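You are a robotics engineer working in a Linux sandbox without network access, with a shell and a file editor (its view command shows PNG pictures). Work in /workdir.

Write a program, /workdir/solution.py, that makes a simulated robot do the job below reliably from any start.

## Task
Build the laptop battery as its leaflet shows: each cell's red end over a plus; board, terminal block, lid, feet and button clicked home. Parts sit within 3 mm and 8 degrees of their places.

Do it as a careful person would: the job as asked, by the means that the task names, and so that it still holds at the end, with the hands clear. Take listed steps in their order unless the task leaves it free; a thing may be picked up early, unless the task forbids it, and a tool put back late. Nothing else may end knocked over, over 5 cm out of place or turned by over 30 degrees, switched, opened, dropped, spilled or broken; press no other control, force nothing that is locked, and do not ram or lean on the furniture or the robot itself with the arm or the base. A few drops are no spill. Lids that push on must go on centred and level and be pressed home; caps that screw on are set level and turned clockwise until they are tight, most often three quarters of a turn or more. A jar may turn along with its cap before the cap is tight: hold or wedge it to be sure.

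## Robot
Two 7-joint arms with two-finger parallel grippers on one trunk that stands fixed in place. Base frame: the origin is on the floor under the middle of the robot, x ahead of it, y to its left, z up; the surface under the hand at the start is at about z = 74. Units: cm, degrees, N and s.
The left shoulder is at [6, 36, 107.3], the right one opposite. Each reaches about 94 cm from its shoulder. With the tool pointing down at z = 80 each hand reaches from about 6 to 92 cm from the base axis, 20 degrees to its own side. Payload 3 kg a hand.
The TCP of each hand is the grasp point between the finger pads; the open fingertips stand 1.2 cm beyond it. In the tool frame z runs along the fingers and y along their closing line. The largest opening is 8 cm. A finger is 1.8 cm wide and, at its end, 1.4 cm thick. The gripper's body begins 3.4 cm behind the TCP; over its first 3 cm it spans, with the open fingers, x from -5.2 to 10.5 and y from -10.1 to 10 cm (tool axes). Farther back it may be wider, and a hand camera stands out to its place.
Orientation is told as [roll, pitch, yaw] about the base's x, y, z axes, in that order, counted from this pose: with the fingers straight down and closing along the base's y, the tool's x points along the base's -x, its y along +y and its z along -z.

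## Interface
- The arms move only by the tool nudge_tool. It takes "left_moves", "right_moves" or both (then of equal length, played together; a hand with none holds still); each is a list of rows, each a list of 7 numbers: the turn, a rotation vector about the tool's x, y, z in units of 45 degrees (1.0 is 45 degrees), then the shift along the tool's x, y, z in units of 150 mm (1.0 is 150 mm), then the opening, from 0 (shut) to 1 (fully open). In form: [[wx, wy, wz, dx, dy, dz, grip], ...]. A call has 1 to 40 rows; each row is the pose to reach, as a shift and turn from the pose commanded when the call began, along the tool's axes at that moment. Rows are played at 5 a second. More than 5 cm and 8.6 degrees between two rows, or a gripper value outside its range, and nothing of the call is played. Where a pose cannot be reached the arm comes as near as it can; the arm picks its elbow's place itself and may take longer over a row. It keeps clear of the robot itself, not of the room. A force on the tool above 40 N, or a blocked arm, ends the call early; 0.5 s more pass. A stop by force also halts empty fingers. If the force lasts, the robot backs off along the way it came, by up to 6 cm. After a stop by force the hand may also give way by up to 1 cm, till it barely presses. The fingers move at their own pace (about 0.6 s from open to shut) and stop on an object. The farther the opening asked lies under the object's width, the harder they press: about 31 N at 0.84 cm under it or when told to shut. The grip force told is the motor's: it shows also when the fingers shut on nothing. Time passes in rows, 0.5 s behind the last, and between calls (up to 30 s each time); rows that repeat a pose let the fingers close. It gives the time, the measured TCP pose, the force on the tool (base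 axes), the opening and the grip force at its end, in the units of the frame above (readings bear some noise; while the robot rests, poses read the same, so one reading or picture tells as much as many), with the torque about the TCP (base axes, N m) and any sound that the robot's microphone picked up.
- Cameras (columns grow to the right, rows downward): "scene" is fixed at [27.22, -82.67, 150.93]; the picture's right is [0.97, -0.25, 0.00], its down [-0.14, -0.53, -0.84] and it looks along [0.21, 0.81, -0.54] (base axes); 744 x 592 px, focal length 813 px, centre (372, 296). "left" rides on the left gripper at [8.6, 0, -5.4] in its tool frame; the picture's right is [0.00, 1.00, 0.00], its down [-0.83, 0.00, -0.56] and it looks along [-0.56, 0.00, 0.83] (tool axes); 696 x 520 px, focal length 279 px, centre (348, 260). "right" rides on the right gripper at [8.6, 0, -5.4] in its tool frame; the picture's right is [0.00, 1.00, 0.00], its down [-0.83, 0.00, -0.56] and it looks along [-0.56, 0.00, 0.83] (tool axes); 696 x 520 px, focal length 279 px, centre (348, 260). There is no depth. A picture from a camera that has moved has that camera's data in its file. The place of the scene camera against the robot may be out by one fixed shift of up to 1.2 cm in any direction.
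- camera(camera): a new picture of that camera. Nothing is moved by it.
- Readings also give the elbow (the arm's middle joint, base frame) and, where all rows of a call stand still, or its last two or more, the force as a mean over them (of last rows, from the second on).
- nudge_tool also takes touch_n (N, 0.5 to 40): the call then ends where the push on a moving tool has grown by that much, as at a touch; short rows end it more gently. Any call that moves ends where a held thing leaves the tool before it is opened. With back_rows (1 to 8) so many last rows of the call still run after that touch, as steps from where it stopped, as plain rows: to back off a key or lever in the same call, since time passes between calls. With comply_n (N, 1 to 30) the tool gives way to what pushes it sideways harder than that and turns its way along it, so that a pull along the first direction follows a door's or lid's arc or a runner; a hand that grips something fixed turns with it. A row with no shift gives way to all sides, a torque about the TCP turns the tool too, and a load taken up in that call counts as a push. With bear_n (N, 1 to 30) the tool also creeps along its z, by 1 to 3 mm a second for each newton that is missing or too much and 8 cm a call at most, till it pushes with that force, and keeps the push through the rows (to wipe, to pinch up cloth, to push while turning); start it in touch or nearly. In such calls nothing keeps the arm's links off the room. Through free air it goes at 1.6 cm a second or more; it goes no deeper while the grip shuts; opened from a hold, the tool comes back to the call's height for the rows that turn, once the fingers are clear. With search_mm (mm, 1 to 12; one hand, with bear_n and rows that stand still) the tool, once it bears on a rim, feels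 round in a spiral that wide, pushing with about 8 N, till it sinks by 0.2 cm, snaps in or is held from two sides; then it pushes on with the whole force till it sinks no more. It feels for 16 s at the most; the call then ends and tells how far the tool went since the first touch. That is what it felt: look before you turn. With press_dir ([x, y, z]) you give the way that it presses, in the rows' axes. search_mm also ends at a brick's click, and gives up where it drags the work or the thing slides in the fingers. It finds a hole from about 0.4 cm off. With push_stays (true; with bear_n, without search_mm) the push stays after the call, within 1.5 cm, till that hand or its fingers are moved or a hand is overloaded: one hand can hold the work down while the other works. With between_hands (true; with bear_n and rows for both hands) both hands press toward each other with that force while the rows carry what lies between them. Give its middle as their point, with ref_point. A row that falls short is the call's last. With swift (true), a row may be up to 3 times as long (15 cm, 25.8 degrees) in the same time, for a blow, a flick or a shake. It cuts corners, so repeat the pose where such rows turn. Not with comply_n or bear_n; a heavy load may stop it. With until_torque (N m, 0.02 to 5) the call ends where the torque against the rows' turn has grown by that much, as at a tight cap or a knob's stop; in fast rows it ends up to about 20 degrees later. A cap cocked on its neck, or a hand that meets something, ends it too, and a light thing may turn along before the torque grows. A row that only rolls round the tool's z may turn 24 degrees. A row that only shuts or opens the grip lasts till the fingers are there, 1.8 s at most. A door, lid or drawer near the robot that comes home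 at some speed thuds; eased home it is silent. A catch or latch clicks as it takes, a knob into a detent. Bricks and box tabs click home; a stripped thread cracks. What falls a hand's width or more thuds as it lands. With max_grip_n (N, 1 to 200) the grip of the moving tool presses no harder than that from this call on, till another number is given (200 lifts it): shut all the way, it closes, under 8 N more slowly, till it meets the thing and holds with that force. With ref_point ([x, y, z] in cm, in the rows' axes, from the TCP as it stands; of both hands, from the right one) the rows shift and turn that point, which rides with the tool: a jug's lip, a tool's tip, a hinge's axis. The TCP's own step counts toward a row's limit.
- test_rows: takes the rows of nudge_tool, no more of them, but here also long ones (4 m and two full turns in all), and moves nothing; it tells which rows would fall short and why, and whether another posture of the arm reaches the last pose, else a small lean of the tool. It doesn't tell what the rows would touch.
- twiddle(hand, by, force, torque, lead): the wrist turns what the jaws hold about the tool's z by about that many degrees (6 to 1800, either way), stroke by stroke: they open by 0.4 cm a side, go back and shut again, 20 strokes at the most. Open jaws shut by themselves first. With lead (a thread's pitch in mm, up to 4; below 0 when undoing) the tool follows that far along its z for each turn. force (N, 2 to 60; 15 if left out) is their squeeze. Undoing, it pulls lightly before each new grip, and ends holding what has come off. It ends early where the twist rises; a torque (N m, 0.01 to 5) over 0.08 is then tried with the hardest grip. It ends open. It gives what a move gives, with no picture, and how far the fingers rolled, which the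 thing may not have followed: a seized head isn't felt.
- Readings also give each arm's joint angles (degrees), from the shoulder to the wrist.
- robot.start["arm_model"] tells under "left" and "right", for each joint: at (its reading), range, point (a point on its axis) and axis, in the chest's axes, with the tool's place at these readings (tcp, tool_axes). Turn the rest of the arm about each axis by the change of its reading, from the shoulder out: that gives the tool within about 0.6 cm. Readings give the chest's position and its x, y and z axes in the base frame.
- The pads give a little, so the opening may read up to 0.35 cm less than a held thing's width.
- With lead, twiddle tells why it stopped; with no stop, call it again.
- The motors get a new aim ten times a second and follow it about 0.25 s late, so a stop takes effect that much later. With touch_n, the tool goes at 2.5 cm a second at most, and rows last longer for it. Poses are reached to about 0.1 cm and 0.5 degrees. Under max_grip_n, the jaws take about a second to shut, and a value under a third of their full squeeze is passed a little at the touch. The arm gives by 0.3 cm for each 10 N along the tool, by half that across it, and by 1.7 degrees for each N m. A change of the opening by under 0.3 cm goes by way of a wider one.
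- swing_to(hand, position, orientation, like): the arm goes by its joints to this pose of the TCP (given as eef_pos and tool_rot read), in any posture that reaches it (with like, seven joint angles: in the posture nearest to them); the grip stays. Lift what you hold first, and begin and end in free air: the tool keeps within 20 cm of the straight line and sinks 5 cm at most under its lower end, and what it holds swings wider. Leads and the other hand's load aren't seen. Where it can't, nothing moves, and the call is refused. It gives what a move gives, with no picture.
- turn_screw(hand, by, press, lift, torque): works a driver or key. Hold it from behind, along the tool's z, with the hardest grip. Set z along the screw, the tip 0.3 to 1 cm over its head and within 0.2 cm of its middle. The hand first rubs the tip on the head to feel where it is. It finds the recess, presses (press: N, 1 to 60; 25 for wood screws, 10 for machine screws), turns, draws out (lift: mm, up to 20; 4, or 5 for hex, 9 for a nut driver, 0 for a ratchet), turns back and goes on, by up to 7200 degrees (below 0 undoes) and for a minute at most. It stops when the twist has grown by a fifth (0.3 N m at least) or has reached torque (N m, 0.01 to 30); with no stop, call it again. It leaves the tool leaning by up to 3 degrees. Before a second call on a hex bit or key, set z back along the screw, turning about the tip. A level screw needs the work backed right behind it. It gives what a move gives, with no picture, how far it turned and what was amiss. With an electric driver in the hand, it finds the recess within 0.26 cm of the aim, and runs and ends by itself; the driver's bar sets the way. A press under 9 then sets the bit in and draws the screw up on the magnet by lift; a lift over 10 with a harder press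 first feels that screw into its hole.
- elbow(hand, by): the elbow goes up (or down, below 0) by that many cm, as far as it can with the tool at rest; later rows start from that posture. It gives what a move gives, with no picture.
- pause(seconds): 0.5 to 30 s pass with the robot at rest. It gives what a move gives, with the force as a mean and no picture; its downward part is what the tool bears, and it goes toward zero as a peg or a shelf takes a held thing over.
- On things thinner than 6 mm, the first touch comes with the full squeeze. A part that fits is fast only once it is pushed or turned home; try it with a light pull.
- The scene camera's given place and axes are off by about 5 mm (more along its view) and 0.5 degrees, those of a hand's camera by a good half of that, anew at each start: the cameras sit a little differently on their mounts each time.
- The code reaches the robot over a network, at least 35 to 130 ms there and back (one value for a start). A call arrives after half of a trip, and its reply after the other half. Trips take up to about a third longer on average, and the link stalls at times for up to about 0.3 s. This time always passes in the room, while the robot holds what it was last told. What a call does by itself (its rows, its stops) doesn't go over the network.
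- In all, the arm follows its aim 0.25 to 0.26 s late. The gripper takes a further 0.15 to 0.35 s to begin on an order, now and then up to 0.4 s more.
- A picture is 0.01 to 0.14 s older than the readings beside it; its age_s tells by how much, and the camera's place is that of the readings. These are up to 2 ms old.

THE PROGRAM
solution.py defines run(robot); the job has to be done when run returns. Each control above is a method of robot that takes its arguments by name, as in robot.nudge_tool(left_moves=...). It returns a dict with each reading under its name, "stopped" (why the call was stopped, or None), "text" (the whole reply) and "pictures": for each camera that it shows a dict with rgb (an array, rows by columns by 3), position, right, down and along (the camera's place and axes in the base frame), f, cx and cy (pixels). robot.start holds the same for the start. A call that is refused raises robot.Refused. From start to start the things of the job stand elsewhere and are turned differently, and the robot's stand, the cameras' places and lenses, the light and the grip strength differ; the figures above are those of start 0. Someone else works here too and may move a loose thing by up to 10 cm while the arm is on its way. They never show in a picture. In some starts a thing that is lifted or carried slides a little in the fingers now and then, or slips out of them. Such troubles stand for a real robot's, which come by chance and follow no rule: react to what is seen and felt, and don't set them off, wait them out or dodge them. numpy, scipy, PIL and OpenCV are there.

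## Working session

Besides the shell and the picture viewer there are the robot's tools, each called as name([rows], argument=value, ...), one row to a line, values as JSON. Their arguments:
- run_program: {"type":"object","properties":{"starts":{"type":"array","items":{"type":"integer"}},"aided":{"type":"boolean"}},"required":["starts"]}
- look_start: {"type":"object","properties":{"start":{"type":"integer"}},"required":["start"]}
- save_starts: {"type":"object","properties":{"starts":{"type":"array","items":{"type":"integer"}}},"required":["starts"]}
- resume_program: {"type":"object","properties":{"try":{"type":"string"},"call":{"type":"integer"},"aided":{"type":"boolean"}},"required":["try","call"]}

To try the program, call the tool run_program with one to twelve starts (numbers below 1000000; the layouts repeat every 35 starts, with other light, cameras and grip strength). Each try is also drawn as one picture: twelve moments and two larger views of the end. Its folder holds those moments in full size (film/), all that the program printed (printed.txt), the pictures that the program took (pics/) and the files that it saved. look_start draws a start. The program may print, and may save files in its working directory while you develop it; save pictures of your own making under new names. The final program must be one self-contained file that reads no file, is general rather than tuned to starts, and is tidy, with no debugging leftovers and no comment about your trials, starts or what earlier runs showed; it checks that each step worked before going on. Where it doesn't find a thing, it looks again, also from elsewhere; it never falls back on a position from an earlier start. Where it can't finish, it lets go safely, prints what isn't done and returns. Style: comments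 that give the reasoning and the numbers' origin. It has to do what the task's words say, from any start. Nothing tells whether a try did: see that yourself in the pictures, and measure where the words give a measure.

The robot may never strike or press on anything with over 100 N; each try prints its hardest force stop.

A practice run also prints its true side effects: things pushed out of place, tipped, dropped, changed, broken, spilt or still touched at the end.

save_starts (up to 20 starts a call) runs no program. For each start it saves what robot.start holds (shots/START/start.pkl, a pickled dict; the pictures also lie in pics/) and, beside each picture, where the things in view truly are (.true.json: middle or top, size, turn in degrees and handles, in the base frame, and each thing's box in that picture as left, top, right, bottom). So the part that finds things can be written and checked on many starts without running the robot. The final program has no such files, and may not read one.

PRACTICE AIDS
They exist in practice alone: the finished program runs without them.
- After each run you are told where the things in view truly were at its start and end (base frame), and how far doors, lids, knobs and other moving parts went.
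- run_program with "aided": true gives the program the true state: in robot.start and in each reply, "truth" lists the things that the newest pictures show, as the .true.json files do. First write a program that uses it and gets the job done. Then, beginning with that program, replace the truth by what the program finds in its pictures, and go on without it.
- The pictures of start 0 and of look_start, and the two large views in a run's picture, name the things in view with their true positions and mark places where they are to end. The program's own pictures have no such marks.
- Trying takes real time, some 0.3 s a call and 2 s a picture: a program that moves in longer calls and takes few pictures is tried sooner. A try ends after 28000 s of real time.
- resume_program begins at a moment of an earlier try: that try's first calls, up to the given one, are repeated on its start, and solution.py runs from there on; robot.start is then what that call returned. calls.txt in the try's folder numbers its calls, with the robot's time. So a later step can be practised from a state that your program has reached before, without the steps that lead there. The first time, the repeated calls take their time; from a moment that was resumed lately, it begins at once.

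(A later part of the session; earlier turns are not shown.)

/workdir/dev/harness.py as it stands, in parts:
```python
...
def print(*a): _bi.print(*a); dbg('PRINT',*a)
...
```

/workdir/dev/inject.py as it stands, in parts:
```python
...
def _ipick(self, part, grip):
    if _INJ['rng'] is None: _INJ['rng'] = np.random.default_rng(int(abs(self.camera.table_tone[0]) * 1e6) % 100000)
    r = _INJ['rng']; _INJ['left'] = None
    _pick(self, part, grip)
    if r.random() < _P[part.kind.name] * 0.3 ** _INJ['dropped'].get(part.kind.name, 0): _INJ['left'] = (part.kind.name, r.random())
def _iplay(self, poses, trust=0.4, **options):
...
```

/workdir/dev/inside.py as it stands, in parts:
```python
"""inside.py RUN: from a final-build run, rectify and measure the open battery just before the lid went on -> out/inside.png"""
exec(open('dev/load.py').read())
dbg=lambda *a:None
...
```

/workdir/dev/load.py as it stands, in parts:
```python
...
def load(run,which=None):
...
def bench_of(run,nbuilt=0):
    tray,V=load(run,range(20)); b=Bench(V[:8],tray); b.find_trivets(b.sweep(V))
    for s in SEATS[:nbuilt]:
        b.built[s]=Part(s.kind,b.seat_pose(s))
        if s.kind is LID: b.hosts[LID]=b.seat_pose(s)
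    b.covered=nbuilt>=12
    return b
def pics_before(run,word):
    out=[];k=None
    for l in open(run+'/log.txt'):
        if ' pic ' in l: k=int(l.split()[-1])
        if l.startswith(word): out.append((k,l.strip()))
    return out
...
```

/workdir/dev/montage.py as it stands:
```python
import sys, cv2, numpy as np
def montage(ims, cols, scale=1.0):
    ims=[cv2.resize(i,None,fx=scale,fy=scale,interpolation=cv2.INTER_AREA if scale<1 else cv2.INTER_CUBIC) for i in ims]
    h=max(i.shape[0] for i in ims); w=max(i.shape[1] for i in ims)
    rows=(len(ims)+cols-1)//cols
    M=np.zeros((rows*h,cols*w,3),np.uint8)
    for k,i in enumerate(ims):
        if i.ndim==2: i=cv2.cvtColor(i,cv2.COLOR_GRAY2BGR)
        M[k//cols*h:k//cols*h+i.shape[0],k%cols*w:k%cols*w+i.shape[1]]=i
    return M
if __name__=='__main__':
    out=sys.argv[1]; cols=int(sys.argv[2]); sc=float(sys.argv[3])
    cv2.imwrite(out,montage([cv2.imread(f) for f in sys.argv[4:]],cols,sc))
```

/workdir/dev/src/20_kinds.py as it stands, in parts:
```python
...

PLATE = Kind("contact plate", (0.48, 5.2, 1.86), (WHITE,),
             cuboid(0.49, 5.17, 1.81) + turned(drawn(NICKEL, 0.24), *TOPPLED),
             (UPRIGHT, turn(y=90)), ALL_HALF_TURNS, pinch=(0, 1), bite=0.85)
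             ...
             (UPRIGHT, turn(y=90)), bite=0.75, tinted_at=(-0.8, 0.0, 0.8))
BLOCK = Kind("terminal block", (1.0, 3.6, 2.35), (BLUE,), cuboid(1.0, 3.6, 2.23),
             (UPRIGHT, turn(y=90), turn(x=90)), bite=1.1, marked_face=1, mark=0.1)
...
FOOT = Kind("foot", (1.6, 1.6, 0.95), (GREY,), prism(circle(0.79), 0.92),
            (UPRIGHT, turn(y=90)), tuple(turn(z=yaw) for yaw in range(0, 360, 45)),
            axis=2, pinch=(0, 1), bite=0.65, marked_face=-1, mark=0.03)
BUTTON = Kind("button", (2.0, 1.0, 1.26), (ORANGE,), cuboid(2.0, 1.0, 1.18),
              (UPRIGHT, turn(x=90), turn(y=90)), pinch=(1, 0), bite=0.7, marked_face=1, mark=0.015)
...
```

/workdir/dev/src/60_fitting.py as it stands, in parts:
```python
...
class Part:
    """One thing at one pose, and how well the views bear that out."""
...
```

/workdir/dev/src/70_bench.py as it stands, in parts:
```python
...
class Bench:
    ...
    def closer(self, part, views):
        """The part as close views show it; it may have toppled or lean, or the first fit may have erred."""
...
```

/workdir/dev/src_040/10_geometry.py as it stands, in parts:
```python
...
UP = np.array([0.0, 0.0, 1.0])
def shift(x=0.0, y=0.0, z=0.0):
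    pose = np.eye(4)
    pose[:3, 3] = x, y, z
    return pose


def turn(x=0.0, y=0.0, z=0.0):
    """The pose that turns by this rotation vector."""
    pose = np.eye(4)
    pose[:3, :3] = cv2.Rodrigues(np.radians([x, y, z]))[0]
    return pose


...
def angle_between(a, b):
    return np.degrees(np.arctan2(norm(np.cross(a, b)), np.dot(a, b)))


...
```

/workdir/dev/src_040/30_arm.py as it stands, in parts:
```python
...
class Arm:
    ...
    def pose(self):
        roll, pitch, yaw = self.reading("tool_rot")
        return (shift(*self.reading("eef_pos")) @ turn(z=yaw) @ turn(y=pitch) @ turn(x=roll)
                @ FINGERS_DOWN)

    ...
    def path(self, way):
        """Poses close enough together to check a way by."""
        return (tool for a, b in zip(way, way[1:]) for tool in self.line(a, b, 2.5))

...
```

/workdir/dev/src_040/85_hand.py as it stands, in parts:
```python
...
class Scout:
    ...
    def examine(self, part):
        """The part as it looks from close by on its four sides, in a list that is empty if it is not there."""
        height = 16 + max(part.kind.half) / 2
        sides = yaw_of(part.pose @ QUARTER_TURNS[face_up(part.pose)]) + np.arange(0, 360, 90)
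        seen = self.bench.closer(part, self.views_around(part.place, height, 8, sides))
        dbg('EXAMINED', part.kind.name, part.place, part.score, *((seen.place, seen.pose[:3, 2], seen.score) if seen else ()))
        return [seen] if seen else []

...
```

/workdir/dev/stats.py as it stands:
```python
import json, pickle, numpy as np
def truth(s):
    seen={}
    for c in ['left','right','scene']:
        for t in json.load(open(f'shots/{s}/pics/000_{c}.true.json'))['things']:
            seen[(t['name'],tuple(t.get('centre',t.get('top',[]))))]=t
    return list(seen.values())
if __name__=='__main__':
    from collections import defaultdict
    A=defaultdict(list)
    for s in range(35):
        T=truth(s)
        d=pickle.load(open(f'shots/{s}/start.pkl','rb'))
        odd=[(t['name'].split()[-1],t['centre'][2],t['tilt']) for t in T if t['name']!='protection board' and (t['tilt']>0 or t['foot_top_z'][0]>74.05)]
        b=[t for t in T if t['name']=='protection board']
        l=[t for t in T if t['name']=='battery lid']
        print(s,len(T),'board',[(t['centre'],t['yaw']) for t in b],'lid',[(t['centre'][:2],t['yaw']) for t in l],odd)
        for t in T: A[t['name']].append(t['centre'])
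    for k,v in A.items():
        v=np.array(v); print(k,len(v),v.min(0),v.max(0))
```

```bash
cd /workdir && cat > /tmp/r1.py <<'EOF'
exec(open('dev/load.py').read())
import re
k0=int(sys.argv[1]); N={'contact plate':PLATE,'terminal block':BLOCK,'foot':FOOT,'button':BUTTON}; t0=time.time(); n=0
for run in sorted(glob.glob('runs/039_*')+glob.glob('runs/03[23]_*'))[k0::2]:
    if not os.path.exists(run+'/log.txt') or time.time()-t0>280: continue
    seen=[]; Bs={}
    for k,l in pics_before(run,'EXAMINED'):
        name=l[9:l.index(' [')]; x=np.array([float(x) for x in re.findall(r'-?\d+\.?\d*',l)])
        if name not in N: continue
        kind=N[name]; _,W=load(run,range(k-3,k+1))
        T=[t for v in W for t in (v.truth or []) if name in t['name'] and norm(x[:3]-t['centre'])<2.0]
        if not T or any(norm(np.array(T[0]['centre'])-s)<0.3 for s in seen): continue
        t=T[0]; seen.append(np.array(t['centre']))
        if t['tilt']%90==0 and len(seen)%3: continue
        nb={PLATE:0,BLOCK:11,FOOT:13,BUTTON:15}[kind]
        if nb not in Bs: Bs[nb]=bench_of(run,nb)
        b=Bs[nb]; q=b.closer(Part(kind,shift(*x[:3])@turn(z=t['yaw'])),W); n+=1
        f=lambda z:round(angle_between(z,UP))
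        print(run[5:],name[-6:],t['centre'],'tilt',t['tilt'],'| old',*((round(norm(x[4:7]-t['centre']),2),f(x[7:10]),x[10]) if len(x)>4 else ()),'| new',*((round(norm(q.place-t['centre']),2),f(q.pose[:3,2]),round(q.score,2)) if q else ()),flush=True)
EOF
(OMP_NUM_THREADS=1 python /tmp/r1.py 0 > /tmp/o0 & OMP_NUM_THREADS=1 python /tmp/r1.py 1 > /tmp/o1; wait); cat /tmp/o0 /tmp/o1; for f in runs/0{2[5-9],3[01],40}_*/printed.txt; do n=$(grep -c "left the tool\|not in the fingers" $f); [ $n -ge 2 ] && echo -n "$(echo $f | cut -d/ -f2):$n "; done
```

```text
032_start1 foot [48.9, -13.7, 74.5] tilt 180 | old 0.05 0 0.74 | new 0.05 180 0.75
032_start1 button [49.0, 2.7, 74.6] tilt 0 | old 0.06 0 0.77 | new 0.07 0 0.76
032_start2 foot [53.5, -9.3, 74.5] tilt 180 | old 0.04 0 0.7 | new 0.03 180 0.71
032_start2 foot [52.3, -9.4, 74.8] tilt 90 | old 0.03 90 0.66 | new 0.03 90 0.65
032_start2 button [47.4, -13.8, 75.0] tilt 90 | old 0.02 90 0.62 | new 0.01 90 0.61
032_start5 foot [59.4, -4.9, 74.5] tilt 180 | old 0.07 0 0.73 | new 0.07 180 0.74
032_start5 foot [56.3, -6.3, 74.5] tilt 0 | old 0.11 0 0.77 | new 0.1 0 0.78
032_start5 button [49.1, 4.2, 75.0] tilt 90 | old 0.03 90 0.68 | new 0.03 90 0.67
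032_start5  block [47.7, -3.5, 75.2] tilt 0 | old 0.06 0 0.71 | new 0.05 0 0.71
039_start36  plate [61.6, 36.9, 75.5] tilt 4 | old 0.07 4 0.6 | new 0.08 4 0.6
039_start36 foot [62.5, -1.6, 74.5] tilt 0 | old 0.06 0 0.66 | new 0.06 0 0.68
039_start42  plate [68.4, 27.3, 75.4] tilt 93 | old 0.05 90 0.66 | new 0.07 90 0.66
039_start42  plate [62.5, 19.6, 76.9] tilt 3 | old 0.12 3 0.7 | new 0.12 4 0.7
039_start42  plate [52.7, 1.3, 74.2] tilt 90 | old 0.07 90 0.63 | new 0.07 90 0.63
039_start42  block [63.2, -1.1, 75.2] tilt 0 | old 0.03 0 0.63 | new 0.03 0 0.64
039_start42 button [57.3, -0.3, 74.6] tilt 0 | old 0.07 0 0.75 | new 0.07 0 0.75
039_start45  plate [64.3, 27.6, 75.5] tilt 94 | old 0.08 87 0.74 | new 0.09 87 0.72
039_start45  plate [54.8, 51.7, 74.9] tilt 0 | old 0.06 0 0.6 | new 0.06 0 0.61
039_start45  plate [68.6, 33.5, 76.0] tilt 0 | old | new 0.06 1 0.8
032_start12 foot [57.1, -0.9, 74.5] tilt 180 | old 0.07 0 0.74 | new 0.07 180 0.75
032_start12 foot [61.6, 0.4, 74.5] tilt 0 | old 0.06 0 0.74 | new 0.06 0 0.74
032_start12 button [64.4, -5.3, 74.6] tilt 0 | old 0.06 0 0.81 | new 0.07 0 0.81
032_start3 foot [56.5, -1.2, 74.8] tilt 86 | old 0.05 90 0.58 | new 0.05 90 0.59
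032_start3 foot [54.8, -9.3, 74.8] tilt 85 | old 0.07 90 0.58 | new 0.06 90 0.57
032_start3 foot [55.9, -1.2, 74.8] tilt 85 | old 0.08 90 0.64 | new 0.08 90 0.64
032_start3  block [60.5, -0.2, 75.8] tilt 90 | old 0.05 90 0.71 | new 0.05 90 0.71
032_start8 foot [47.9, -5.9, 74.8] tilt 90 | old 0.05 90 0.53 | new 0.05 90 0.54
032_start8 foot [49.7, -6.0, 74.8] tilt 90 | old 0.08 90 0.49 | new 0.09 90 0.48
032_start8 button [46.7, -12.4, 74.6] tilt 0 | old 0.07 0 0.7 | new 0.07 0 0.7
032_start8  block [55.5, -7.8, 75.8] tilt 90 | old 0.04 90 0.55 | new 0.03 90 0.56
039_start40  block [45.5, -4.8, 75.2] tilt 0 | old 0.06 0 0.61 | new 0.06 0 0.61
039_start40 button [49.1, 9.5, 74.5] tilt 90 | old 0.03 90 0.57 | new 0.03 90 0.57
039_start43  plate [44.0, 14.3, 75.4] tilt 99 | old 0.03 84 0.71 | new 0.04 83 0.72
039_start43  plate [48.0, -7.4, 74.9] tilt 0 | old 0.07 180 0.73 | new 0.06 0 0.73
039_start43  block [60.0, 28.5, 75.2] tilt 0 | old 0.04 0 0.76 | new 0.04 0 0.76
039_start43  block [53.9, -6.1, 75.2] tilt 0 | old 0.06 0 0.77 | new 0.05 0 0.78
039_start43 foot [58.7, 24.2, 74.5] tilt 0 | old 0.07 0 0.79 | new 0.08 0 0.81
039_start43 button [64.4, 20.7, 74.6] tilt 0 | old 0.09 0 0.78 | new 0.08 0 0.78
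039_start48  plate [42.0, 6.7, 74.6] tilt 121 | old 0.07 56 0.75 | new 5.28 6 0.61
039_start48  plate [42.0, -13.8, 74.2] tilt 90 | old 0.1 90 0.76 | new 0.1 90 0.77
039_start48 foot [62.2, 12.6, 74.5] tilt 0 | old 0.05 0 0.76 | new 0.06 0 0.76
039_start51  plate [51.9, 0.9, 74.2] tilt 90 | old 0.04 90 0.63 | new 0.04 90 0.63
039_start54  plate [42.2, 2.4, 74.2] tilt 90 | old 0.1 90 0.63 | new 0.1 90 0.63
039_start54 foot [56.2, 12.3, 74.5] tilt 0 | old 0.06 0 0.72 | new 0.06 0 0.74
025_start109:2 025_start110:2 025_start111:2 025_start127:3 026_start141:2 026_start143:2 026_start148:3 027_start155:2 027_start161:6 027_start162:3 028_start172:3 029_start176:2 029_start178:2 029_start181:3 030_start188:2 030_start191:2 031_start200:2 031_start201:2 031_start203:2 031_start211:2 040_start218:2 040_start223:3 
```

```bash
cd /workdir && sed -e "s/^_P = .*/_P = {'contact plate': 0, 'cell': 0, 'board': 1.0, 'terminal block': 0, 'lid': 0, 'foot': 0, 'button': 0}/" -e 's/0\.3 \*\* /0.001 ** /' -e 's/(part.kind.name, r.random())/(part.kind.name, r.uniform(0.2, 0.9))/' dev/inject.py > dev/inject_board.py && ./mk dev/inject_board.py
```

```text
(no output)
```

run_program(starts=[213,161,127,148,162,172,181,223,218,200,141,176], aided=true)

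```text
start 213: the program ran to its end; ended at 462 s after 290 calls; force stops 0; side effects: none; picture: runs/043_start213/film.png
truly, at the start (base frame, cm): battery cell middle [59.7, 33.8, 75.1], turned -74.0 degrees; battery cell middle [47.7, 20.5, 74.9], turned 125.0 degrees; battery cell middle [64.4, 49.4, 74.9], turned 157.0 degrees; battery cell middle [81.3, 30.0, 74.9], turned 170.0 degrees; battery cell middle [84.8, 49.9, 74.9], turned -108.0 degrees; battery cell middle [75.1, 41.1, 75.4], turned -54.0 degrees; contact plate middle [59.3, 5.2, 74.9], turned 120.0 degrees; contact plate middle [49.8, 30.9, 74.9], turned -179.0 degrees; contact plate middle [55.0, 48.4, 74.9], turned 32.0 degrees; contact plate middle [82.1, -10.5, 74.9], turned 79.0 degrees; protection board middle [56.2, 10.5, 75.4], turned -90.0 degrees; terminal block middle [61.7, -0.8, 75.2], turned -14.0 degrees; battery lid middle [81.6, 12.4, 74.9], turned -98.0 degrees; battery foot middle [48.1, 10.9, 74.5], turned -14.0 degrees; battery foot middle [48.1, 0.4, 74.5], turned -135.0 degrees; release button middle [60.3, -7.1, 74.6], turned -56.0 degrees
truly, at the end (base frame, cm): battery cell middle [59.7, 33.8, 75.1], turned -74.0 degrees; battery cell middle [47.7, 20.5, 74.9], turned 125.0 degrees; battery cell middle [64.4, 49.4, 74.9], turned 157.0 degrees; battery cell middle [81.3, 30.0, 74.9], turned 170.0 degrees; battery cell middle [84.8, 49.9, 74.9], turned -108.0 degrees; battery cell middle [75.1, 41.1, 75.4], turned -54.0 degrees; contact plate middle [68.8, 25.1, 76.0], turned -1.0 degrees; contact plate middle [49.8, 30.9, 74.9], turned -179.0 degrees; contact plate middle [55.0, 48.4, 74.9], turned 32.0 degrees; contact plate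 middle [82.1, -10.5, 74.9], turned 79.0 degrees; protection board middle [56.2, 10.5, 75.4], turned -90.0 degrees; terminal block middle [61.7, -0.8, 75.2], turned -14.0 degrees; battery lid middle [81.6, 12.4, 74.9], turned -98.0 degrees; battery foot middle [48.1, 10.9, 74.5], turned -14.0 degrees; battery foot middle [48.1, 0.4, 74.5], turned -135.0 degrees; release button middle [60.3, -7.1, 74.6], turned -56.0 degrees
Looking again, as the hand did not arrive (stopped in row 21 (left hand): the held thing left the tool; the commanded pose is now the measured one).
Looking again, as the contact plate is not in the fingers.
Looking again, as the contact plate is not in the fingers.
Looking again, as the contact plate is not in the fingers.
Looking again, as the contact plate is not in the fingers.
Looking again, as the contact plate is not in the fingers.
Looking again, as the contact plate is not in the fingers.
Looking again, as the contact plate is not in the fingers.
Looking again, as the contact plate is not in the fingers.
Looking again, as the contact plate is not in the fingers.
Not built in: contact plate, contact plate, contact plate, contact plate, cell, cell, cell, cell, cell, cell, board, terminal block, lid, foot, foot, button.

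start 161: the program ran to its end; ended at 1080 s after 621 calls; force stops 0; side effects: none; picture: runs/043_start161/film.png
truly, at the start (base frame, cm): battery cell middle [68.2, 33.0, 74.9], turned -15.0 degrees; battery cell middle [54.1, 18.9, 74.9], turned -105.0 degrees; battery cell middle [71.2, 40.0, 75.3], turned -90.0 degrees; battery cell middle [79.0, 36.5, 75.3], turned -95.0 degrees; battery cell middle [57.4, 46.9, 74.9], turned 41.0 degrees; battery cell middle [88.9, 42.1, 74.9], turned -92.0 degrees; contact plate middle [66.4, 24.9, 74.5], turned 155.0 degrees; contact plate middle [67.8, -3.7, 74.9], turned -31.0 degrees; contact plate middle [62.9, 4.9, 74.9], turned -74.0 degrees; contact plate middle [53.9, 36.3, 74.9], turned 25.0 degrees; protection board middle [61.2, 10.5, 75.4], turned -90.0 degrees; terminal block middle [58.6, -5.7, 75.2], turned 48.0 degrees; battery lid middle [87.4, 12.9, 74.9], turned 93.0 degrees; battery foot middle [60.7, -0.2, 74.5], turned 36.0 degrees; battery foot middle [56.7, 4.7, 74.5], turned 74.0 degrees; release button middle [72.7, -8.7, 74.6], turned 70.0 degrees
truly, at the end (base frame, cm): terminal block middle [73.7, 3.1, 76.3], turned 90.0 degrees; battery lid middle [73.7, 15.5, 76.9], turned -90.0 degrees; battery foot middle [73.7, 7.1, 77.8], turned 20.0 degrees; battery foot middle [73.7, 26.3, 77.8], turned 89.0 degrees; release button middle [73.7, 21.7, 77.9], turned 90.0 degrees
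Looking again, as the fingers met something beside the contact plate.
Looking again, as the hand did not arrive (the held thing left the tool).
The battery is built.

start 127: the program ran to its end; ended at 1041 s after 602 calls; force stops 0; side effects: none; picture: runs/043_start127/film.png
truly, at the start (base frame, cm): battery cell middle [43.8, 42.6, 74.9], turned -156.0 degrees; battery cell middle [66.1, 53.5, 74.9], turned -51.0 degrees; battery cell middle [82.6, 44.0, 74.9], turned 77.0 degrees; battery cell middle [51.6, 37.0, 75.2], turned 48.0 degrees; battery cell middle [86.1, 54.2, 74.9], turned -51.0 degrees; battery cell middle [47.0, 52.3, 74.9], turned -126.0 degrees; contact plate middle [57.8, 17.6, 74.9], turned -168.0 degrees; contact plate middle [51.5, -1.9, 74.9], turned -131.0 degrees; contact plate middle [60.0, 44.0, 75.5], turned 58.0 degrees; contact plate middle [62.6, 0.0, 74.9], turned -112.0 degrees; protection board middle [50.4, 9.5, 75.4], turned -88.0 degrees; terminal block middle [48.9, -9.8, 75.2], turned 37.0 degrees; battery lid middle [78.0, 19.5, 74.9], turned -100.0 degrees; battery foot middle [43.4, 21.4, 74.5], turned -85.0 degrees; battery foot middle [50.3, 4.5, 74.5], turned -83.0 degrees; release button middle [46.0, 32.3, 74.6], turned -92.0 degrees
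truly, at the end (base frame, cm): terminal block middle [63.7, 8.1, 76.3], turned 90.0 degrees; battery lid middle [63.7, 20.5, 76.9], turned -90.0 degrees; battery foot middle [63.8, 12.1, 77.8], turned -100.0 degrees; battery foot middle [63.7, 31.3, 77.8], turned -97.0 degrees; release button middle [63.7, 26.7, 77.9], turned -90.0 degrees; cell rest middle [62.6, 42.6, 74.3], turned -90.0 degrees
Looking again, as the hand did not arrive (stopped in row 1 (left hand): the held thing left the tool; the commanded pose is now the measured one).
Looking again, as the hand did not rise (stopped in row 5 (left hand): the held thing left the tool; the commanded pose is now the measured one).
Looking again, as the hand did not arrive (the held thing left the tool).
Looking again, as the board is not in the fingers.
The battery is built.

start 148: the program ran to its end; ended at 1008 s after 604 calls; force stops 0; side effects: none; picture: runs/043_start148/film.png
truly, at the start (base frame, cm): battery cell middle [68.5, 44.4, 74.9], turned 32.0 degrees; battery cell middle [34.0, 39.6, 75.1], turned 33.0 degrees; battery cell middle [57.8, 31.0, 74.9], turned -25.0 degrees; battery cell middle [65.6, 22.5, 74.9], turned -106.0 degrees; battery cell middle [52.2, 50.2, 74.9], turned 110.0 degrees; battery cell middle [35.5, 48.3, 74.9], turned 138.0 degrees; contact plate middle [35.0, 6.1, 74.2], turned -123.0 degrees; contact plate middle [29.9, 23.6, 74.9], turned 31.0 degrees; contact plate middle [38.6, 33.2, 74.9], turned -95.0 degrees; contact plate middle [29.0, 15.1, 74.9], turned -175.0 degrees; protection board middle [36.2, 10.5, 75.4], turned -90.0 degrees; terminal block middle [28.4, 31.1, 75.2], turned -159.0 degrees; battery lid middle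 [61.9, 3.5, 74.9], turned 99.0 degrees; battery foot middle [42.8, 5.3, 74.5], turned 90.0 degrees; battery foot middle [42.7, 18.3, 74.5], turned -35.0 degrees; release button middle [38.4, 1.8, 74.6], turned 15.0 degrees
truly, at the end (base frame, cm): terminal block middle [48.7, 3.1, 76.3], turned -90.0 degrees; battery lid middle [48.7, 15.5, 76.9], turned -90.0 degrees; battery foot middle [48.7, 7.1, 77.8], turned 105.0 degrees; battery foot middle [48.7, 26.3, 77.8], turned -35.0 degrees; release button middle [48.7, 21.7, 77.9], turned -90.0 degrees; cell rest middle [48.2, 40.0, 74.3], turned -90.0 degrees; slotted stand middle [36.2, 18.6, 74.6], turned -90.0 degrees; battery shell middle [48.7, 15.5, 75.4], turned -90.0 degrees; parts stand middle [46.2, -76.0, 74.7], turned -90.0 degrees
Looking again, as the hand did not arrive (the held thing left the tool).
Looking again, as the hand did not arrive (stopped in row 9 (left hand): the held thing left the tool; the commanded pose is now the measured one).
Looking again, as the button is no longer where it was.
The battery is built.

start 162: the program ran to its end; ended at 921 s after 528 calls; force stops 0; side effects: none; picture: runs/043_start162/film.png
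truly, at the start (base frame, cm): battery cell middle [43.8, 42.6, 74.9], turned -156.0 degrees; battery cell middle [66.1, 53.5, 74.9], turned -51.0 degrees; battery cell middle [82.6, 44.0, 74.9], turned 77.0 degrees; battery cell middle [51.6, 37.0, 75.2], turned 48.0 degrees; battery cell middle [86.1, 54.2, 74.9], turned -51.0 degrees; battery cell middle [47.0, 52.3, 74.9], turned -126.0 degrees; contact plate middle [57.8, 17.6, 74.9], turned -168.0 degrees; contact plate middle [51.5, -1.9, 74.9], turned -131.0 degrees; contact plate middle [60.0, 44.0, 75.5], turned 58.0 degrees; contact plate middle [62.6, 0.0, 74.9], turned -112.0 degrees; protection board middle [50.4, 9.5, 75.4], turned -88.0 degrees; terminal block middle [48.9, -9.8, 75.2], turned 37.0 degrees; battery lid middle [78.0, 19.5, 74.9], turned -100.0 degrees; battery foot middle [43.4, 21.4, 74.5], turned -85.0 degrees; battery foot middle [50.3, 4.5, 74.5], turned -83.0 degrees; release button middle [46.0, 32.3, 74.6], turned -92.0 degrees
truly, at the end (base frame, cm): terminal block middle [63.7, 8.1, 76.3], turned 90.0 degrees; battery lid middle [63.7, 20.5, 76.9], turned -90.0 degrees; battery foot middle [63.7, 12.1, 77.8], turned -70.0 degrees; battery foot middle [63.7, 31.3, 77.8], turned -83.0 degrees; release button middle [63.7, 26.7, 77.9], turned -90.0 degrees; cell rest middle [62.6, 42.6, 74.3], turned -90.0 degrees; slotted stand middle [50.1, 17.6, 74.6], turned -88.0 degrees; battery shell middle [63.7, 20.5, 75.4], turned -90.0 degrees
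Looking again, as the hand did not arrive (the held thing left the tool).
Looking again, as the hand did not arrive (stopped in row 1 (left hand): the held thing left the tool; the commanded pose is now the measured one).
The battery is built.

start 172: the program ran to its end; ended at 1035 s after 615 calls; force stops 0; side effects: none; picture: runs/043_start172/film.png
truly, at the start (base frame, cm): battery cell middle [62.1, 48.0, 74.9], turned 20.0 degrees; battery cell middle [70.5, 40.5, 75.4], turned 44.0 degrees; battery cell middle [78.6, 49.2, 74.9], turned -40.0 degrees; battery cell middle [51.5, 41.6, 74.9], turned 50.0 degrees; battery cell middle [58.3, 32.3, 74.9], turned 14.0 degrees; battery cell middle [89.0, 42.5, 74.9], turned 84.0 degrees; contact plate middle [49.2, 17.7, 74.9], turned 30.0 degrees; contact plate middle [58.1, 3.2, 74.9], turned -21.0 degrees; contact plate middle [55.4, -3.9, 74.9], turned -127.0 degrees; contact plate middle [60.9, -6.9, 74.9], turned 160.0 degrees; protection board middle [56.2, 10.5, 75.4], turned -90.0 degrees; terminal block middle [81.3, -2.0, 75.2], turned 146.0 degrees; battery lid middle [78.7, 18.3, 74.9], turned -86.0 degrees; battery foot middle [62.5, 5.8, 74.5], turned -34.0 degrees; battery foot middle [73.5, -14.1, 74.5], turned -161.0 degrees; release button middle [72.0, -5.3, 74.6], turned -141.0 degrees
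truly, at the end (base frame, cm): terminal block middle [68.8, 3.0, 76.3], turned 90.0 degrees; battery lid middle [68.8, 15.4, 76.9], turned -90.0 degrees; battery foot middle [68.8, 26.2, 77.8], turned -49.0 degrees; battery foot middle [68.7, 7.0, 77.8], turned -147.0 degrees; release button middle [68.8, 21.6, 77.9], turned -90.0 degrees; slotted stand middle [56.2, 18.6, 74.6], turned -90.0 degrees; cell rest middle [68.6, 39.6, 74.3], turned -90.0 degrees; battery shell middle [68.8, 15.4, 75.4], turned -90.0 degrees
Looking again, as the cell is no longer where it was.
Looking again, as the hand did not arrive (stopped in row 9 (left hand): the held thing left the tool; the commanded pose is now the measured one).
Looking again, as the hand did not arrive (stopped in row 13 (left hand): the held thing left the tool; the commanded pose is now the measured one).
Looking again, as the hand did not arrive (stopped in row 17 (left hand): the held thing left the tool; the commanded pose is now the measured one).
Looking again, as the hand did not arrive (the held thing left the tool).
Looking again, as the lid is no longer where it was.
The battery is built.

start 181: the program ran to its end; ended at 1081 s after 627 calls; force stops 0; side effects: none; picture: runs/043_start181/film.png
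truly, at the start (base frame, cm): battery cell middle [45.0, 29.5, 74.9], turned 112.0 degrees; battery cell middle [48.5, 43.8, 74.9], turned -133.0 degrees; battery cell middle [63.5, 50.4, 74.9], turned -179.0 degrees; battery cell middle [86.0, 39.0, 74.9], turned -98.0 degrees; battery cell middle [73.3, 49.8, 74.9], turned -16.0 degrees; battery cell middle [79.4, 33.7, 74.9], turned -107.0 degrees; contact plate middle [53.3, 5.1, 74.9], turned 88.0 degrees; contact plate middle [58.5, 34.2, 74.9], turned 100.0 degrees; contact plate middle [65.9, -7.1, 74.9], turned -66.0 degrees; contact plate middle [47.7, -6.6, 74.9], turned -42.0 degrees; protection board middle [53.6, 13.6, 75.4], turned -92.0 degrees; terminal block middle [55.0, -2.8, 75.2], turned -110.0 degrees; battery lid middle [74.1, 14.1, 74.9], turned -90.0 degrees; battery foot middle [47.5, -0.7, 74.5], turned 73.0 degrees; battery foot middle [75.9, -6.1, 74.5], turned 22.0 degrees; release button middle [71.5, -8.3, 74.6], turned -25.0 degrees
truly, at the end (base frame, cm): terminal block middle [63.7, 3.1, 76.3], turned -90.0 degrees; battery lid middle [63.8, 15.5, 76.9], turned -90.0 degrees; battery foot middle [63.8, 26.3, 77.8], turned 73.0 degrees; battery foot middle [63.7, 7.1, 77.8], turned 7.0 degrees; release button middle [63.8, 21.7, 77.9], turned -90.0 degrees; cell rest middle [63.4, 40.5, 74.3], turned -89.0 degrees; slotted stand middle [53.9, 21.6, 74.6], turned -92.0 degrees; battery shell middle [63.8, 15.5, 75.4], turned -90.0 degrees
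Looking again, as there is no free way.
Looking again, as there is no free way.
Looking again, as the hand did not arrive (the held thing left the tool).
The battery is built.

start 223: the program ran to its end; ended at 1235 s after 754 calls; force stops 0; side effects: none; picture: runs/043_start223/film.png
truly, at the start (base frame, cm): battery cell middle [28.2, 28.3, 74.9], turned 36.0 degrees; battery cell middle [37.8, 51.0, 74.9], turned -28.0 degrees; battery cell middle [60.6, 39.3, 75.3], turned -19.0 degrees; battery cell middle [48.2, 34.2, 74.9], turned 1.0 degrees; battery cell middle [55.2, 49.2, 74.9], turned 35.0 degrees; battery cell middle [37.2, 32.5, 74.9], turned -21.0 degrees; contact plate middle [42.8, 13.3, 74.9], turned -159.0 degrees; contact plate middle [28.9, 16.6, 74.9], turned 26.0 degrees; contact plate middle [39.1, 0.7, 74.9], turned 144.0 degrees; contact plate middle [42.0, -7.8, 74.9], turned -3.0 degrees; protection board middle [36.2, 10.5, 75.4], turned -90.0 degrees; terminal block middle [56.7, -4.9, 75.2], turned -116.0 degrees; battery lid middle [63.3, 11.2, 74.9], turned -90.0 degrees; battery foot middle [55.5, 14.6, 74.5], turned -90.0 degrees; battery foot middle [46.3, -7.0, 74.5], turned -63.0 degrees; release button middle [31.1, 3.9, 74.6], turned -47.0 degrees
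truly, at the end (base frame, cm): terminal block middle [48.7, 3.1, 76.3], turned -90.0 degrees; battery lid middle [48.7, 15.5, 76.9], turned -90.0 degrees; battery foot middle [48.7, 7.1, 77.8], turned -75.0 degrees; battery foot middle [48.7, 26.3, 77.8], turned -63.0 degrees; release button middle [48.7, 21.7, 77.9], turned -90.0 degrees; cell rest middle [48.2, 40.0, 74.3], turned -90.0 degrees; slotted stand middle [36.2, 18.5, 74.6], turned -90.0 degrees; battery shell middle [48.7, 15.5, 75.4], turned -90.0 degrees; parts stand middle [46.2, -76.0, 74.7], turned -90.0 degrees
Looking again, as the hand did not arrive (the held thing left the tool).
Looking again, as something is in the way.
Looking again, as something is in the way.
Looking again, as the terminal block is no longer where it was.
Looking again, as the hand did not arrive (stopped in row 11 (left hand): the held thing left the tool; the commanded pose is now the measured one).
The battery is built.

start 218: the program ran to its end; ended at 1171 s after 671 calls; force stops 0; side effects: none; picture: runs/043_start218/film.png
truly, at the start (base frame, cm): battery cell middle [68.5, 44.4, 74.9], turned 32.0 degrees; battery cell middle [34.0, 39.6, 75.1], turned 33.0 degrees; battery cell middle [57.8, 31.0, 74.9], turned -25.0 degrees; battery cell middle [65.6, 22.5, 74.9], turned -106.0 degrees; battery cell middle [52.2, 50.2, 74.9], turned 110.0 degrees; battery cell middle [35.5, 48.3, 74.9], turned 138.0 degrees; contact plate middle [35.0, 6.1, 74.2], turned -123.0 degrees; contact plate middle [29.9, 23.6, 74.9], turned 31.0 degrees; contact plate middle [38.6, 33.2, 74.9], turned -95.0 degrees; contact plate middle [29.0, 15.1, 74.9], turned -175.0 degrees; protection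 board middle [36.2, 10.5, 75.4], turned -90.0 degrees; terminal block middle [28.4, 31.1, 75.2], turned -159.0 degrees; battery lid middle [61.9, 3.5, 74.9], turned 99.0 degrees; battery foot middle [42.8, 5.3, 74.5], turned 90.0 degrees; battery foot middle [42.7, 18.3, 74.5], turned -35.0 degrees; release button middle [38.4, 1.8, 74.6], turned 15.0 degrees
truly, at the end (base frame, cm): terminal block middle [48.7, 3.1, 76.3], turned -90.0 degrees; battery lid middle [48.7, 15.5, 76.9], turned -90.0 degrees; battery foot middle [48.6, 7.1, 77.8], turned 75.0 degrees; battery foot middle [48.7, 26.3, 77.8], turned -19.0 degrees; release button middle [48.7, 21.7, 77.9], turned 90.0 degrees; cell rest middle [48.2, 40.0, 74.3], turned -90.0 degrees; battery shell middle [48.7, 15.5, 75.4], turned -90.0 degrees; slotted stand middle [36.2, 18.5, 74.6], turned -90.0 degrees; parts stand middle [46.2, -76.0, 74.7], turned -90.0 degrees
Looking again, as the hand did not arrive (the held thing left the tool).
Looking again, as the hand did not arrive (stopped in row 8 (left hand): the held thing left the tool; the commanded pose is now the measured one).
The battery is built.

start 200: the program ran to its end; ended at 1104 s after 636 calls; force stops 0; side effects: none; picture: runs/043_start200/film.png
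truly, at the start (base frame, cm): battery cell middle [71.4, 50.6, 74.9], turned -180.0 degrees; battery cell middle [59.0, 32.0, 74.9], turned 178.0 degrees; battery cell middle [80.0, 46.9, 74.9], turned -109.0 degrees; battery cell middle [46.1, 33.3, 74.9], turned -3.0 degrees; battery cell middle [44.7, 47.6, 74.9], turned -66.0 degrees; battery cell middle [70.3, 31.5, 74.9], turned 170.0 degrees; contact plate middle [43.5, 19.4, 74.9], turned 56.0 degrees; contact plate middle [58.4, 52.6, 74.9], turned -82.0 degrees; contact plate middle [53.9, 44.8, 74.6], turned 90.0 degrees; contact plate middle [69.3, -8.8, 74.9], turned 58.0 degrees; protection board middle [51.2, 9.2, 75.4], turned -95.0 degrees; terminal block middle [55.7, 1.3, 75.2], turned 70.0 degrees; battery lid middle [76.8, 14.8, 74.9], turned -84.0 degrees; battery foot middle [50.2, 2.3, 74.5], turned -156.0 degrees; battery foot middle [55.4, -10.0, 74.5], turned -132.0 degrees; release button middle [51.3, -10.3, 74.6], turned 42.0 degrees
truly, at the end (base frame, cm): battery cell middle [71.4, 50.6, 74.9], turned -180.0 degrees; battery cell middle [58.9, 32.0, 74.9], turned 178.0 degrees; battery cell middle [80.0, 46.9, 74.9], turned -109.0 degrees; battery cell middle [65.4, 25.0, 76.0], turned -90.0 degrees; battery cell middle [44.7, 47.6, 74.9], turned -66.0 degrees; battery cell middle [62.1, 24.9, 76.0], turned -90.0 degrees; contact plate middle [63.8, 14.2, 76.0], turned 90.0 degrees; contact plate middle [63.7, 16.8, 76.0], turned -53.0 degrees; contact plate middle [63.8, 7.0, 76.0], turned -90.0 degrees; contact plate middle [63.7, 28.6, 76.0], turned 90.0 degrees; protection board middle [51.2, 9.2, 75.4], turned -95.0 degrees; terminal block middle [55.7, 1.3, 75.2],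 turned 70.0 degrees; battery lid middle [76.8, 14.8, 74.9], turned -84.0 degrees; battery foot middle [50.2, 2.3, 74.5], turned -156.0 degrees; battery foot middle [55.4, -10.0, 74.5], turned -132.0 degrees; release button middle [51.3, -10.3, 74.6], turned 42.0 degrees
Looking again, as the contact plate is not seen in its place.
Looking again, as the hand did not rise (stopped in row 4 (left hand): the held thing left the tool; the commanded pose is now the measured one).
Looking again, as something is in the way.
Looking again, as something is in the way.
Looking again, as the cell does not go in.
Looking again, as the contact plate is not in the fingers.
Looking again, as the contact plate is not in the fingers.
Looking again, as the contact plate is not in the fingers.
Looking again, as the contact plate is not in the fingers.
Looking again, as the contact plate is not in the fingers.
Looking again, as the contact plate is not in the fingers.
Looking again, as the contact plate is not in the fingers.
Looking again, as the contact plate is not in the fingers.
Looking again, as the contact plate is not in the fingers.
Looking again, as the contact plate is not in the fingers.
Not built in: contact plate, cell, cell, cell, cell, board, terminal block, lid, foot, foot, button.

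start 141: the program ran to its end; ended at 1026 s after 599 calls; force stops 0; side effects: none; picture: runs/043_start141/film.png
truly, at the start (base frame, cm): battery cell middle [84.1, 36.1, 74.9], turned 92.0 degrees; battery cell middle [42.7, 49.2, 74.9], turned -167.0 degrees; battery cell middle [65.1, 28.6, 74.9], turned 106.0 degrees; battery cell middle [72.2, 44.6, 74.9], turned -83.0 degrees; battery cell middle [62.3, 49.7, 74.9], turned 93.0 degrees; battery cell middle [55.3, 49.5, 74.9], turned -15.0 degrees; contact plate middle [54.0, -7.2, 74.9], turned -16.0 degrees; contact plate middle [41.4, 2.4, 74.9], turned -96.0 degrees; contact plate middle [42.4, 33.3, 74.9], turned -143.0 degrees; contact plate middle [61.6, 36.9, 75.5], turned 104.0 degrees; protection board middle [46.2, 10.5, 75.4], turned -90.0 degrees; terminal block middle [70.3, -4.7, 75.2], turned 93.0 degrees; battery lid middle [73.2, 20.5, 74.9], turned 96.0 degrees; battery foot middle [47.2, 32.2, 74.5], turned 133.0 degrees; battery foot middle [62.7, -10.6, 74.5], turned 139.0 degrees; release button middle [52.2, 21.2, 74.6], turned 43.0 degrees
truly, at the end (base frame, cm): terminal block middle [58.8, 3.1, 76.3], turned 90.0 degrees; battery lid middle [58.8, 15.5, 76.9], turned -90.0 degrees; battery foot middle [58.8, 26.3, 77.8], turned 134.0 degrees; battery foot middle [58.7, 7.1, 77.8], turned 136.0 degrees; release button middle [58.8, 21.7, 77.9], turned 90.0 degrees; cell rest middle [58.2, 40.0, 74.3], turned -90.0 degrees; slotted stand middle [46.2, 18.5, 74.6], turned -90.0 degrees
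Looking again, as the hand did not arrive (stopped in row 1 (left hand): the held thing left the tool; the commanded pose is now the measured one).
Looking again, as the hand did not arrive (the held thing left the tool).
Looking again, as the hand did not arrive (stopped in row 1 (left hand): the held thing left the tool; the commanded pose is now the measured one).
The battery is built.

start 176: the program ran to its end; ended at 962 s after 544 calls; force stops 1, the hardest at 40 N; side effects: none; picture: runs/043_start176/film.png
truly, at the start (base frame, cm): battery cell middle [84.0, 36.1, 74.9], turned 92.0 degrees; battery cell middle [42.7, 49.2, 74.9], turned -167.0 degrees; battery cell middle [65.1, 28.6, 74.9], turned 106.0 degrees; battery cell middle [72.1, 44.6, 74.9], turned -83.0 degrees; battery cell middle [62.3, 49.7, 74.9], turned 93.0 degrees; battery cell middle [55.3, 49.5, 74.9], turned -15.0 degrees; contact plate middle [54.0, -7.2, 74.9], turned -16.0 degrees; contact plate middle [41.4, 2.4, 74.9], turned -96.0 degrees; contact plate middle [42.4, 33.3, 74.9], turned -143.0 degrees; contact plate middle [61.6, 36.9, 75.5], turned 105.0 degrees; protection board middle [46.2, 10.5, 75.4], turned -90.0 degrees; terminal block middle [70.3, -4.7, 75.2], turned 93.0 degrees; battery lid middle [73.2, 20.5, 74.9], turned 96.0 degrees; battery foot middle [47.2, 32.3, 74.5], turned 133.0 degrees; battery foot middle [62.7, -10.5, 74.5], turned 139.0 degrees; release button middle [52.2, 21.2, 74.6], turned 43.0 degrees
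truly, at the end (base frame, cm): terminal block middle [58.7, 3.1, 76.3], turned 90.0 degrees; battery lid middle [58.7, 15.5, 76.9], turned -90.0 degrees; battery foot middle [58.6, 26.3, 77.8], turned 148.0 degrees; battery foot middle [58.7, 7.1, 77.8], turned 125.0 degrees; release button middle [58.7, 21.7, 77.9], turned 90.0 degrees; cell rest middle [58.2, 40.0, 74.3], turned -90.0 degrees; slotted stand middle [46.1, 18.5, 74.6], turned -90.0 degrees; battery shell middle [58.7, 15.5, 75.4], turned -90.0 degrees
Looking again, as the hand did not arrive (stopped in row 18 (left hand): the held thing left the tool; the commanded pose is now the measured one).
Looking again, as the hand did not arrive (the held thing left the tool).
The battery is built.
```

```bash
cd /workdir && ./mkfinal; grep -n "PRINT\|PLAN\|EXAMINED" runs/043_start213/log.txt | cut -c1-200 | head -20;  ./lg 043 213 44 100 200 | grep -v "w 7.9\|w 8.0"
```

```text
50:PLAN contact plate True 0.16 [59.34  5.18 76.22  0.02 -0.    0.   29.46] 0.48
63:PRINT Looking again, as the hand did not arrive (stopped in row 21 (left hand): the held thing left the tool; the commanded pose is now the measured one).
84:EXAMINED contact plate [68.72 25.06 75.98] 0.68 [68.72 25.08 76.03] [ 0.   -1.   -0.05] 0.7
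85:PLAN contact plate False 5.28 [ 68.73  25.87  77.4   -0.37 -28.41   0.   -89.76] 5.2
95:PRINT Looking again, as the contact plate is not in the fingers.
117:EXAMINED contact plate [68.72 25.05 76.12] 0.74 [68.73 25.06 76.09] [ 0.   -0.99  0.12] 0.67
118:PLAN contact plate False 5.28 [ 68.75  24.37  77.51   0.42 -24.09   0.    90.13] 5.2
127:PRINT Looking again, as the contact plate is not in the fingers.
149:EXAMINED contact plate [68.64 25.11 76.06] 0.72 [68.65 25.11 76.05] [ 0.   -0.99  0.11] 0.68
150:PLAN contact plate False 5.28 [ 68.65  24.41  77.46   0.14 -24.73   0.    90.08] 5.2
158:PRINT Looking again, as the contact plate is not in the fingers.
180:EXAMINED contact plate [68.72 25.11 76.03] 0.67 [68.72 25.14 76.06] [-0.   -1.   -0.06] 0.67
181:PLAN contact plate False 5.28 [ 68.73  25.91  77.43  -0.29 -27.68   0.   -90.08] 5.2
189:PRINT Looking again, as the contact plate is not in the fingers.
211:EXAMINED contact plate [68.7  25.11 76.04] 0.73 [68.73 25.1  76.07] [ 0.   -0.99  0.11] 0.67
212:PLAN contact plate False 5.28 [ 68.74  24.41  77.49   0.62 -24.41   0.    90.03] 5.2
222:PRINT Looking again, as the contact plate is not in the fingers.
244:EXAMINED contact plate [68.76 25.08 76.04] 0.68 [68.79 25.06 76.06] [ 0.    0.99 -0.1 ] 0.68
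245:PLAN contact plate False 5.28 [ 68.79  24.35  77.47   0.39 -25.04   0.    89.82] 5.2
255:PRINT Looking again, as the contact plate is not in the fingers.
STOCK lid 0.79 cell 0.73 cell 0.71 cell 0.71 cell 0.69 cell 0.68 cell 0.67 block 0.57 utton 0.61 board 0.65 foot 0.64 foot 0.63 plate 0.62 plate 0.52 plate 0.51 plate 0.46
PLAN contact plate True 0.16 [59.34  5.18 76.22  0.02 -0.    0.   29.46] 0.48
  . 46 t73  [59.51 5.48 78.86] [-0.2 0.1 29.4] F [0.3 1.0 0.5] w 1.95   
THERE contact plate False 1 0.3 [-0.01 -0.09  0.01  0.07 -0.29  0.19] 0.78 0.98 True
  . 48 t74 T8.0 [59.32 4.99 77.69] [-0.2 0.1 29.4] F [-0.4 0.4 -0.7] w 1.95   
  . 49 t75  [59.24 5.03 77.68] [-0.2 0.1 29.9] F [-0.7 -0.4 0.5] w 1.95   
  . 50 t76  [59.23 5.03 77.67] [-0.2 0.1 29.9] F [-0.4 0.6 0.7] w 1.95   
  . 51 t77  [59.24 5.14 77.66] [0.2 -0.3 29.4] F [0.5 -1.0 -0.4] w 1.95   
  . 52 t81 T4.0 [59.21 5.08 76.18] [-0.3 -0.3 29.4] F [-0.9 -0.2 0.2] w 1.95   | plate [-0.1  0.1  1.3] tilt 0
  . 53 t82  [59.21 5.08 76.18] [-0.3 -0.3 29.4] F [0.4 -0.5 -0.3] w 0.41   | plate [-0.1 -0.   1.2] tilt 1
  . 54 t84  [59.22 5.09 79.63] [-0.3 -0.3 29.4] F [0.2 -0.1 0.3] w 0.41   | plate [-0.1  0.1  1.2] tilt 1
  . 55 t89  [68.55 28.44 79.67] [-0.2 -0.1 0.4] F [-0.3 0.7 -0.7] w 0.01 the held thing left the tool
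PRINT Looking again as the hand did not arrive (stopped the held thing left the tool).
  . 56 t90  [68.48 28.36 81.72] [-0.2 -0.1 0.4] F [-0.6 0.1 -0.5] w 0.01   
THERE cell False 2 0.3 [-0.01 -0.01 -0.   -0.   -0.13 -0.04] 0.77 0.86 True
THERE cell False 1 0.3 [-0.01  0.05 -0.02  0.   -0.08 -0.06] 0.72 0.8 True
THERE cell False 2 0.3 [ 0.01  0.03 -0.03  0.   -0.11  0.03] 0.68 0.91 True
EXAMINED contact plate [68.72 25.06 75.98] 0.68 [68.72 25.08 76.03] [ 0.   -1.   -0.05] 0.7
PLAN contact plate False 5.28 [ 68.73  25.87  77.4   -0.37 -28.41   0.   -89.76] 5.2
  . 71 t112  [62.62 15.47 91.26] [0.1 0.1 30.5] F [0.1 0.1 0.5] w 6.59   
  . 72 t114 {'hand': 'left' 'like': [62.0 29.0 -45.0 115.0 27.0 47.0 32.0]} [62.62 15.48 92.26] [0.2 0.0 30.5] F [0.2 0.1 0.9] w 6.59   
  . 73 t119  [68.65 25.83 79.01] [-0.5 -28.5 -89.6] F [-0.6 -0.2 0.4] w 6.59   
THERE contact plate False 1 0.3 [-0.03 -0.01 -0.03  0.51 -0.73  0.13] 0.61 0.86 True
  . 75 t120 T8.0 [68.7 25.92 78.8] [-0.1 -29.1 -90.2] F [-0.8 -0.9 -0.2] w 6.59   
  . 76 t124 T2.0 [68.86 25.85 77.26] [-0.1 -29.1 -90.2] F [0.4 -0.2 -0.1] w 6.59   | plate [-0.  -0.2  1.5] tilt 90
  . 77 t126  [68.75 25.8 77.25] [-0.2 -29.2 -90.3] F [0.0 0.9 -0.3] w 5.69   | plate [-0.  -0.   1.4] tilt 90
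PRINT Looking again as the contact plate is not in the fingers.
  . 78 t127 T4.0 [68.75 25.8 77.25] [-0.2 -29.2 -90.3] F [0.5 0.2 0.3] w 5.69 TOUCH| plate [-0.  -0.   1.4] tilt 90
  . 79 t128  [68.75 25.8 77.25] [-0.2 -29.2 -90.3] F [0.3 0.3 0.8] w 6.7   | plate [-0.  -0.   1.4] tilt 90
  . 80 t130  [68.78 25.93 79.02] [-0.2 -29.1 -90.3] F [-0.1 0.8 -0.4] w 6.7   
  . 81 t131  [68.78 25.84 82.06] [-0.2 -29.1 -90.3] F [0.5 -0.4 0.0] w 6.7   
THERE cell False 1 0.3 [ 0.04 -0.03 -0.01 -0.   -0.13  0.18] 0.82 0.94 True
THERE cell False 1 0.3 [ 0.01  0.03 -0.03  0.   -0.12 -0.08] 0.67 0.84 True
EXAMINED contact plate [68.72 25.05 76.12] 0.74 [68.73 25.06 76.09] [ 0.   -0.99  0.12] 0.67
PLAN contact plate False 5.28 [ 68.75  24.37  77.51   0.42 -24.09   0.    90.13] 5.2
  . 96 t156  [66.67 22.49 81.26] [0.6 -14.1 39.4] F [0.0 -0.6 -0.6] w 6.6   
  . 97 t158  [68.73 24.37 78.99] [0.3 -23.9 90.2] F [0.5 -0.1 0.6] w 6.6   
THERE contact plate False 1 0.3 [ 0.01 -0.    0.06 -0.63  0.91  0.15] 0.52 0.94 True
  . 99 t159 T8.0 [68.77 24.27 78.92] [0.4 -25.0 90.6] F [0.7 -0.1 0.8] w 6.6   
  . 100 t163 T2.0 [68.75 24.36 77.32] [0.4 -25.0 90.6] F [0.2 0.8 0.4] w 6.6   | plate [-0.1  0.   1.5] tilt 90
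```

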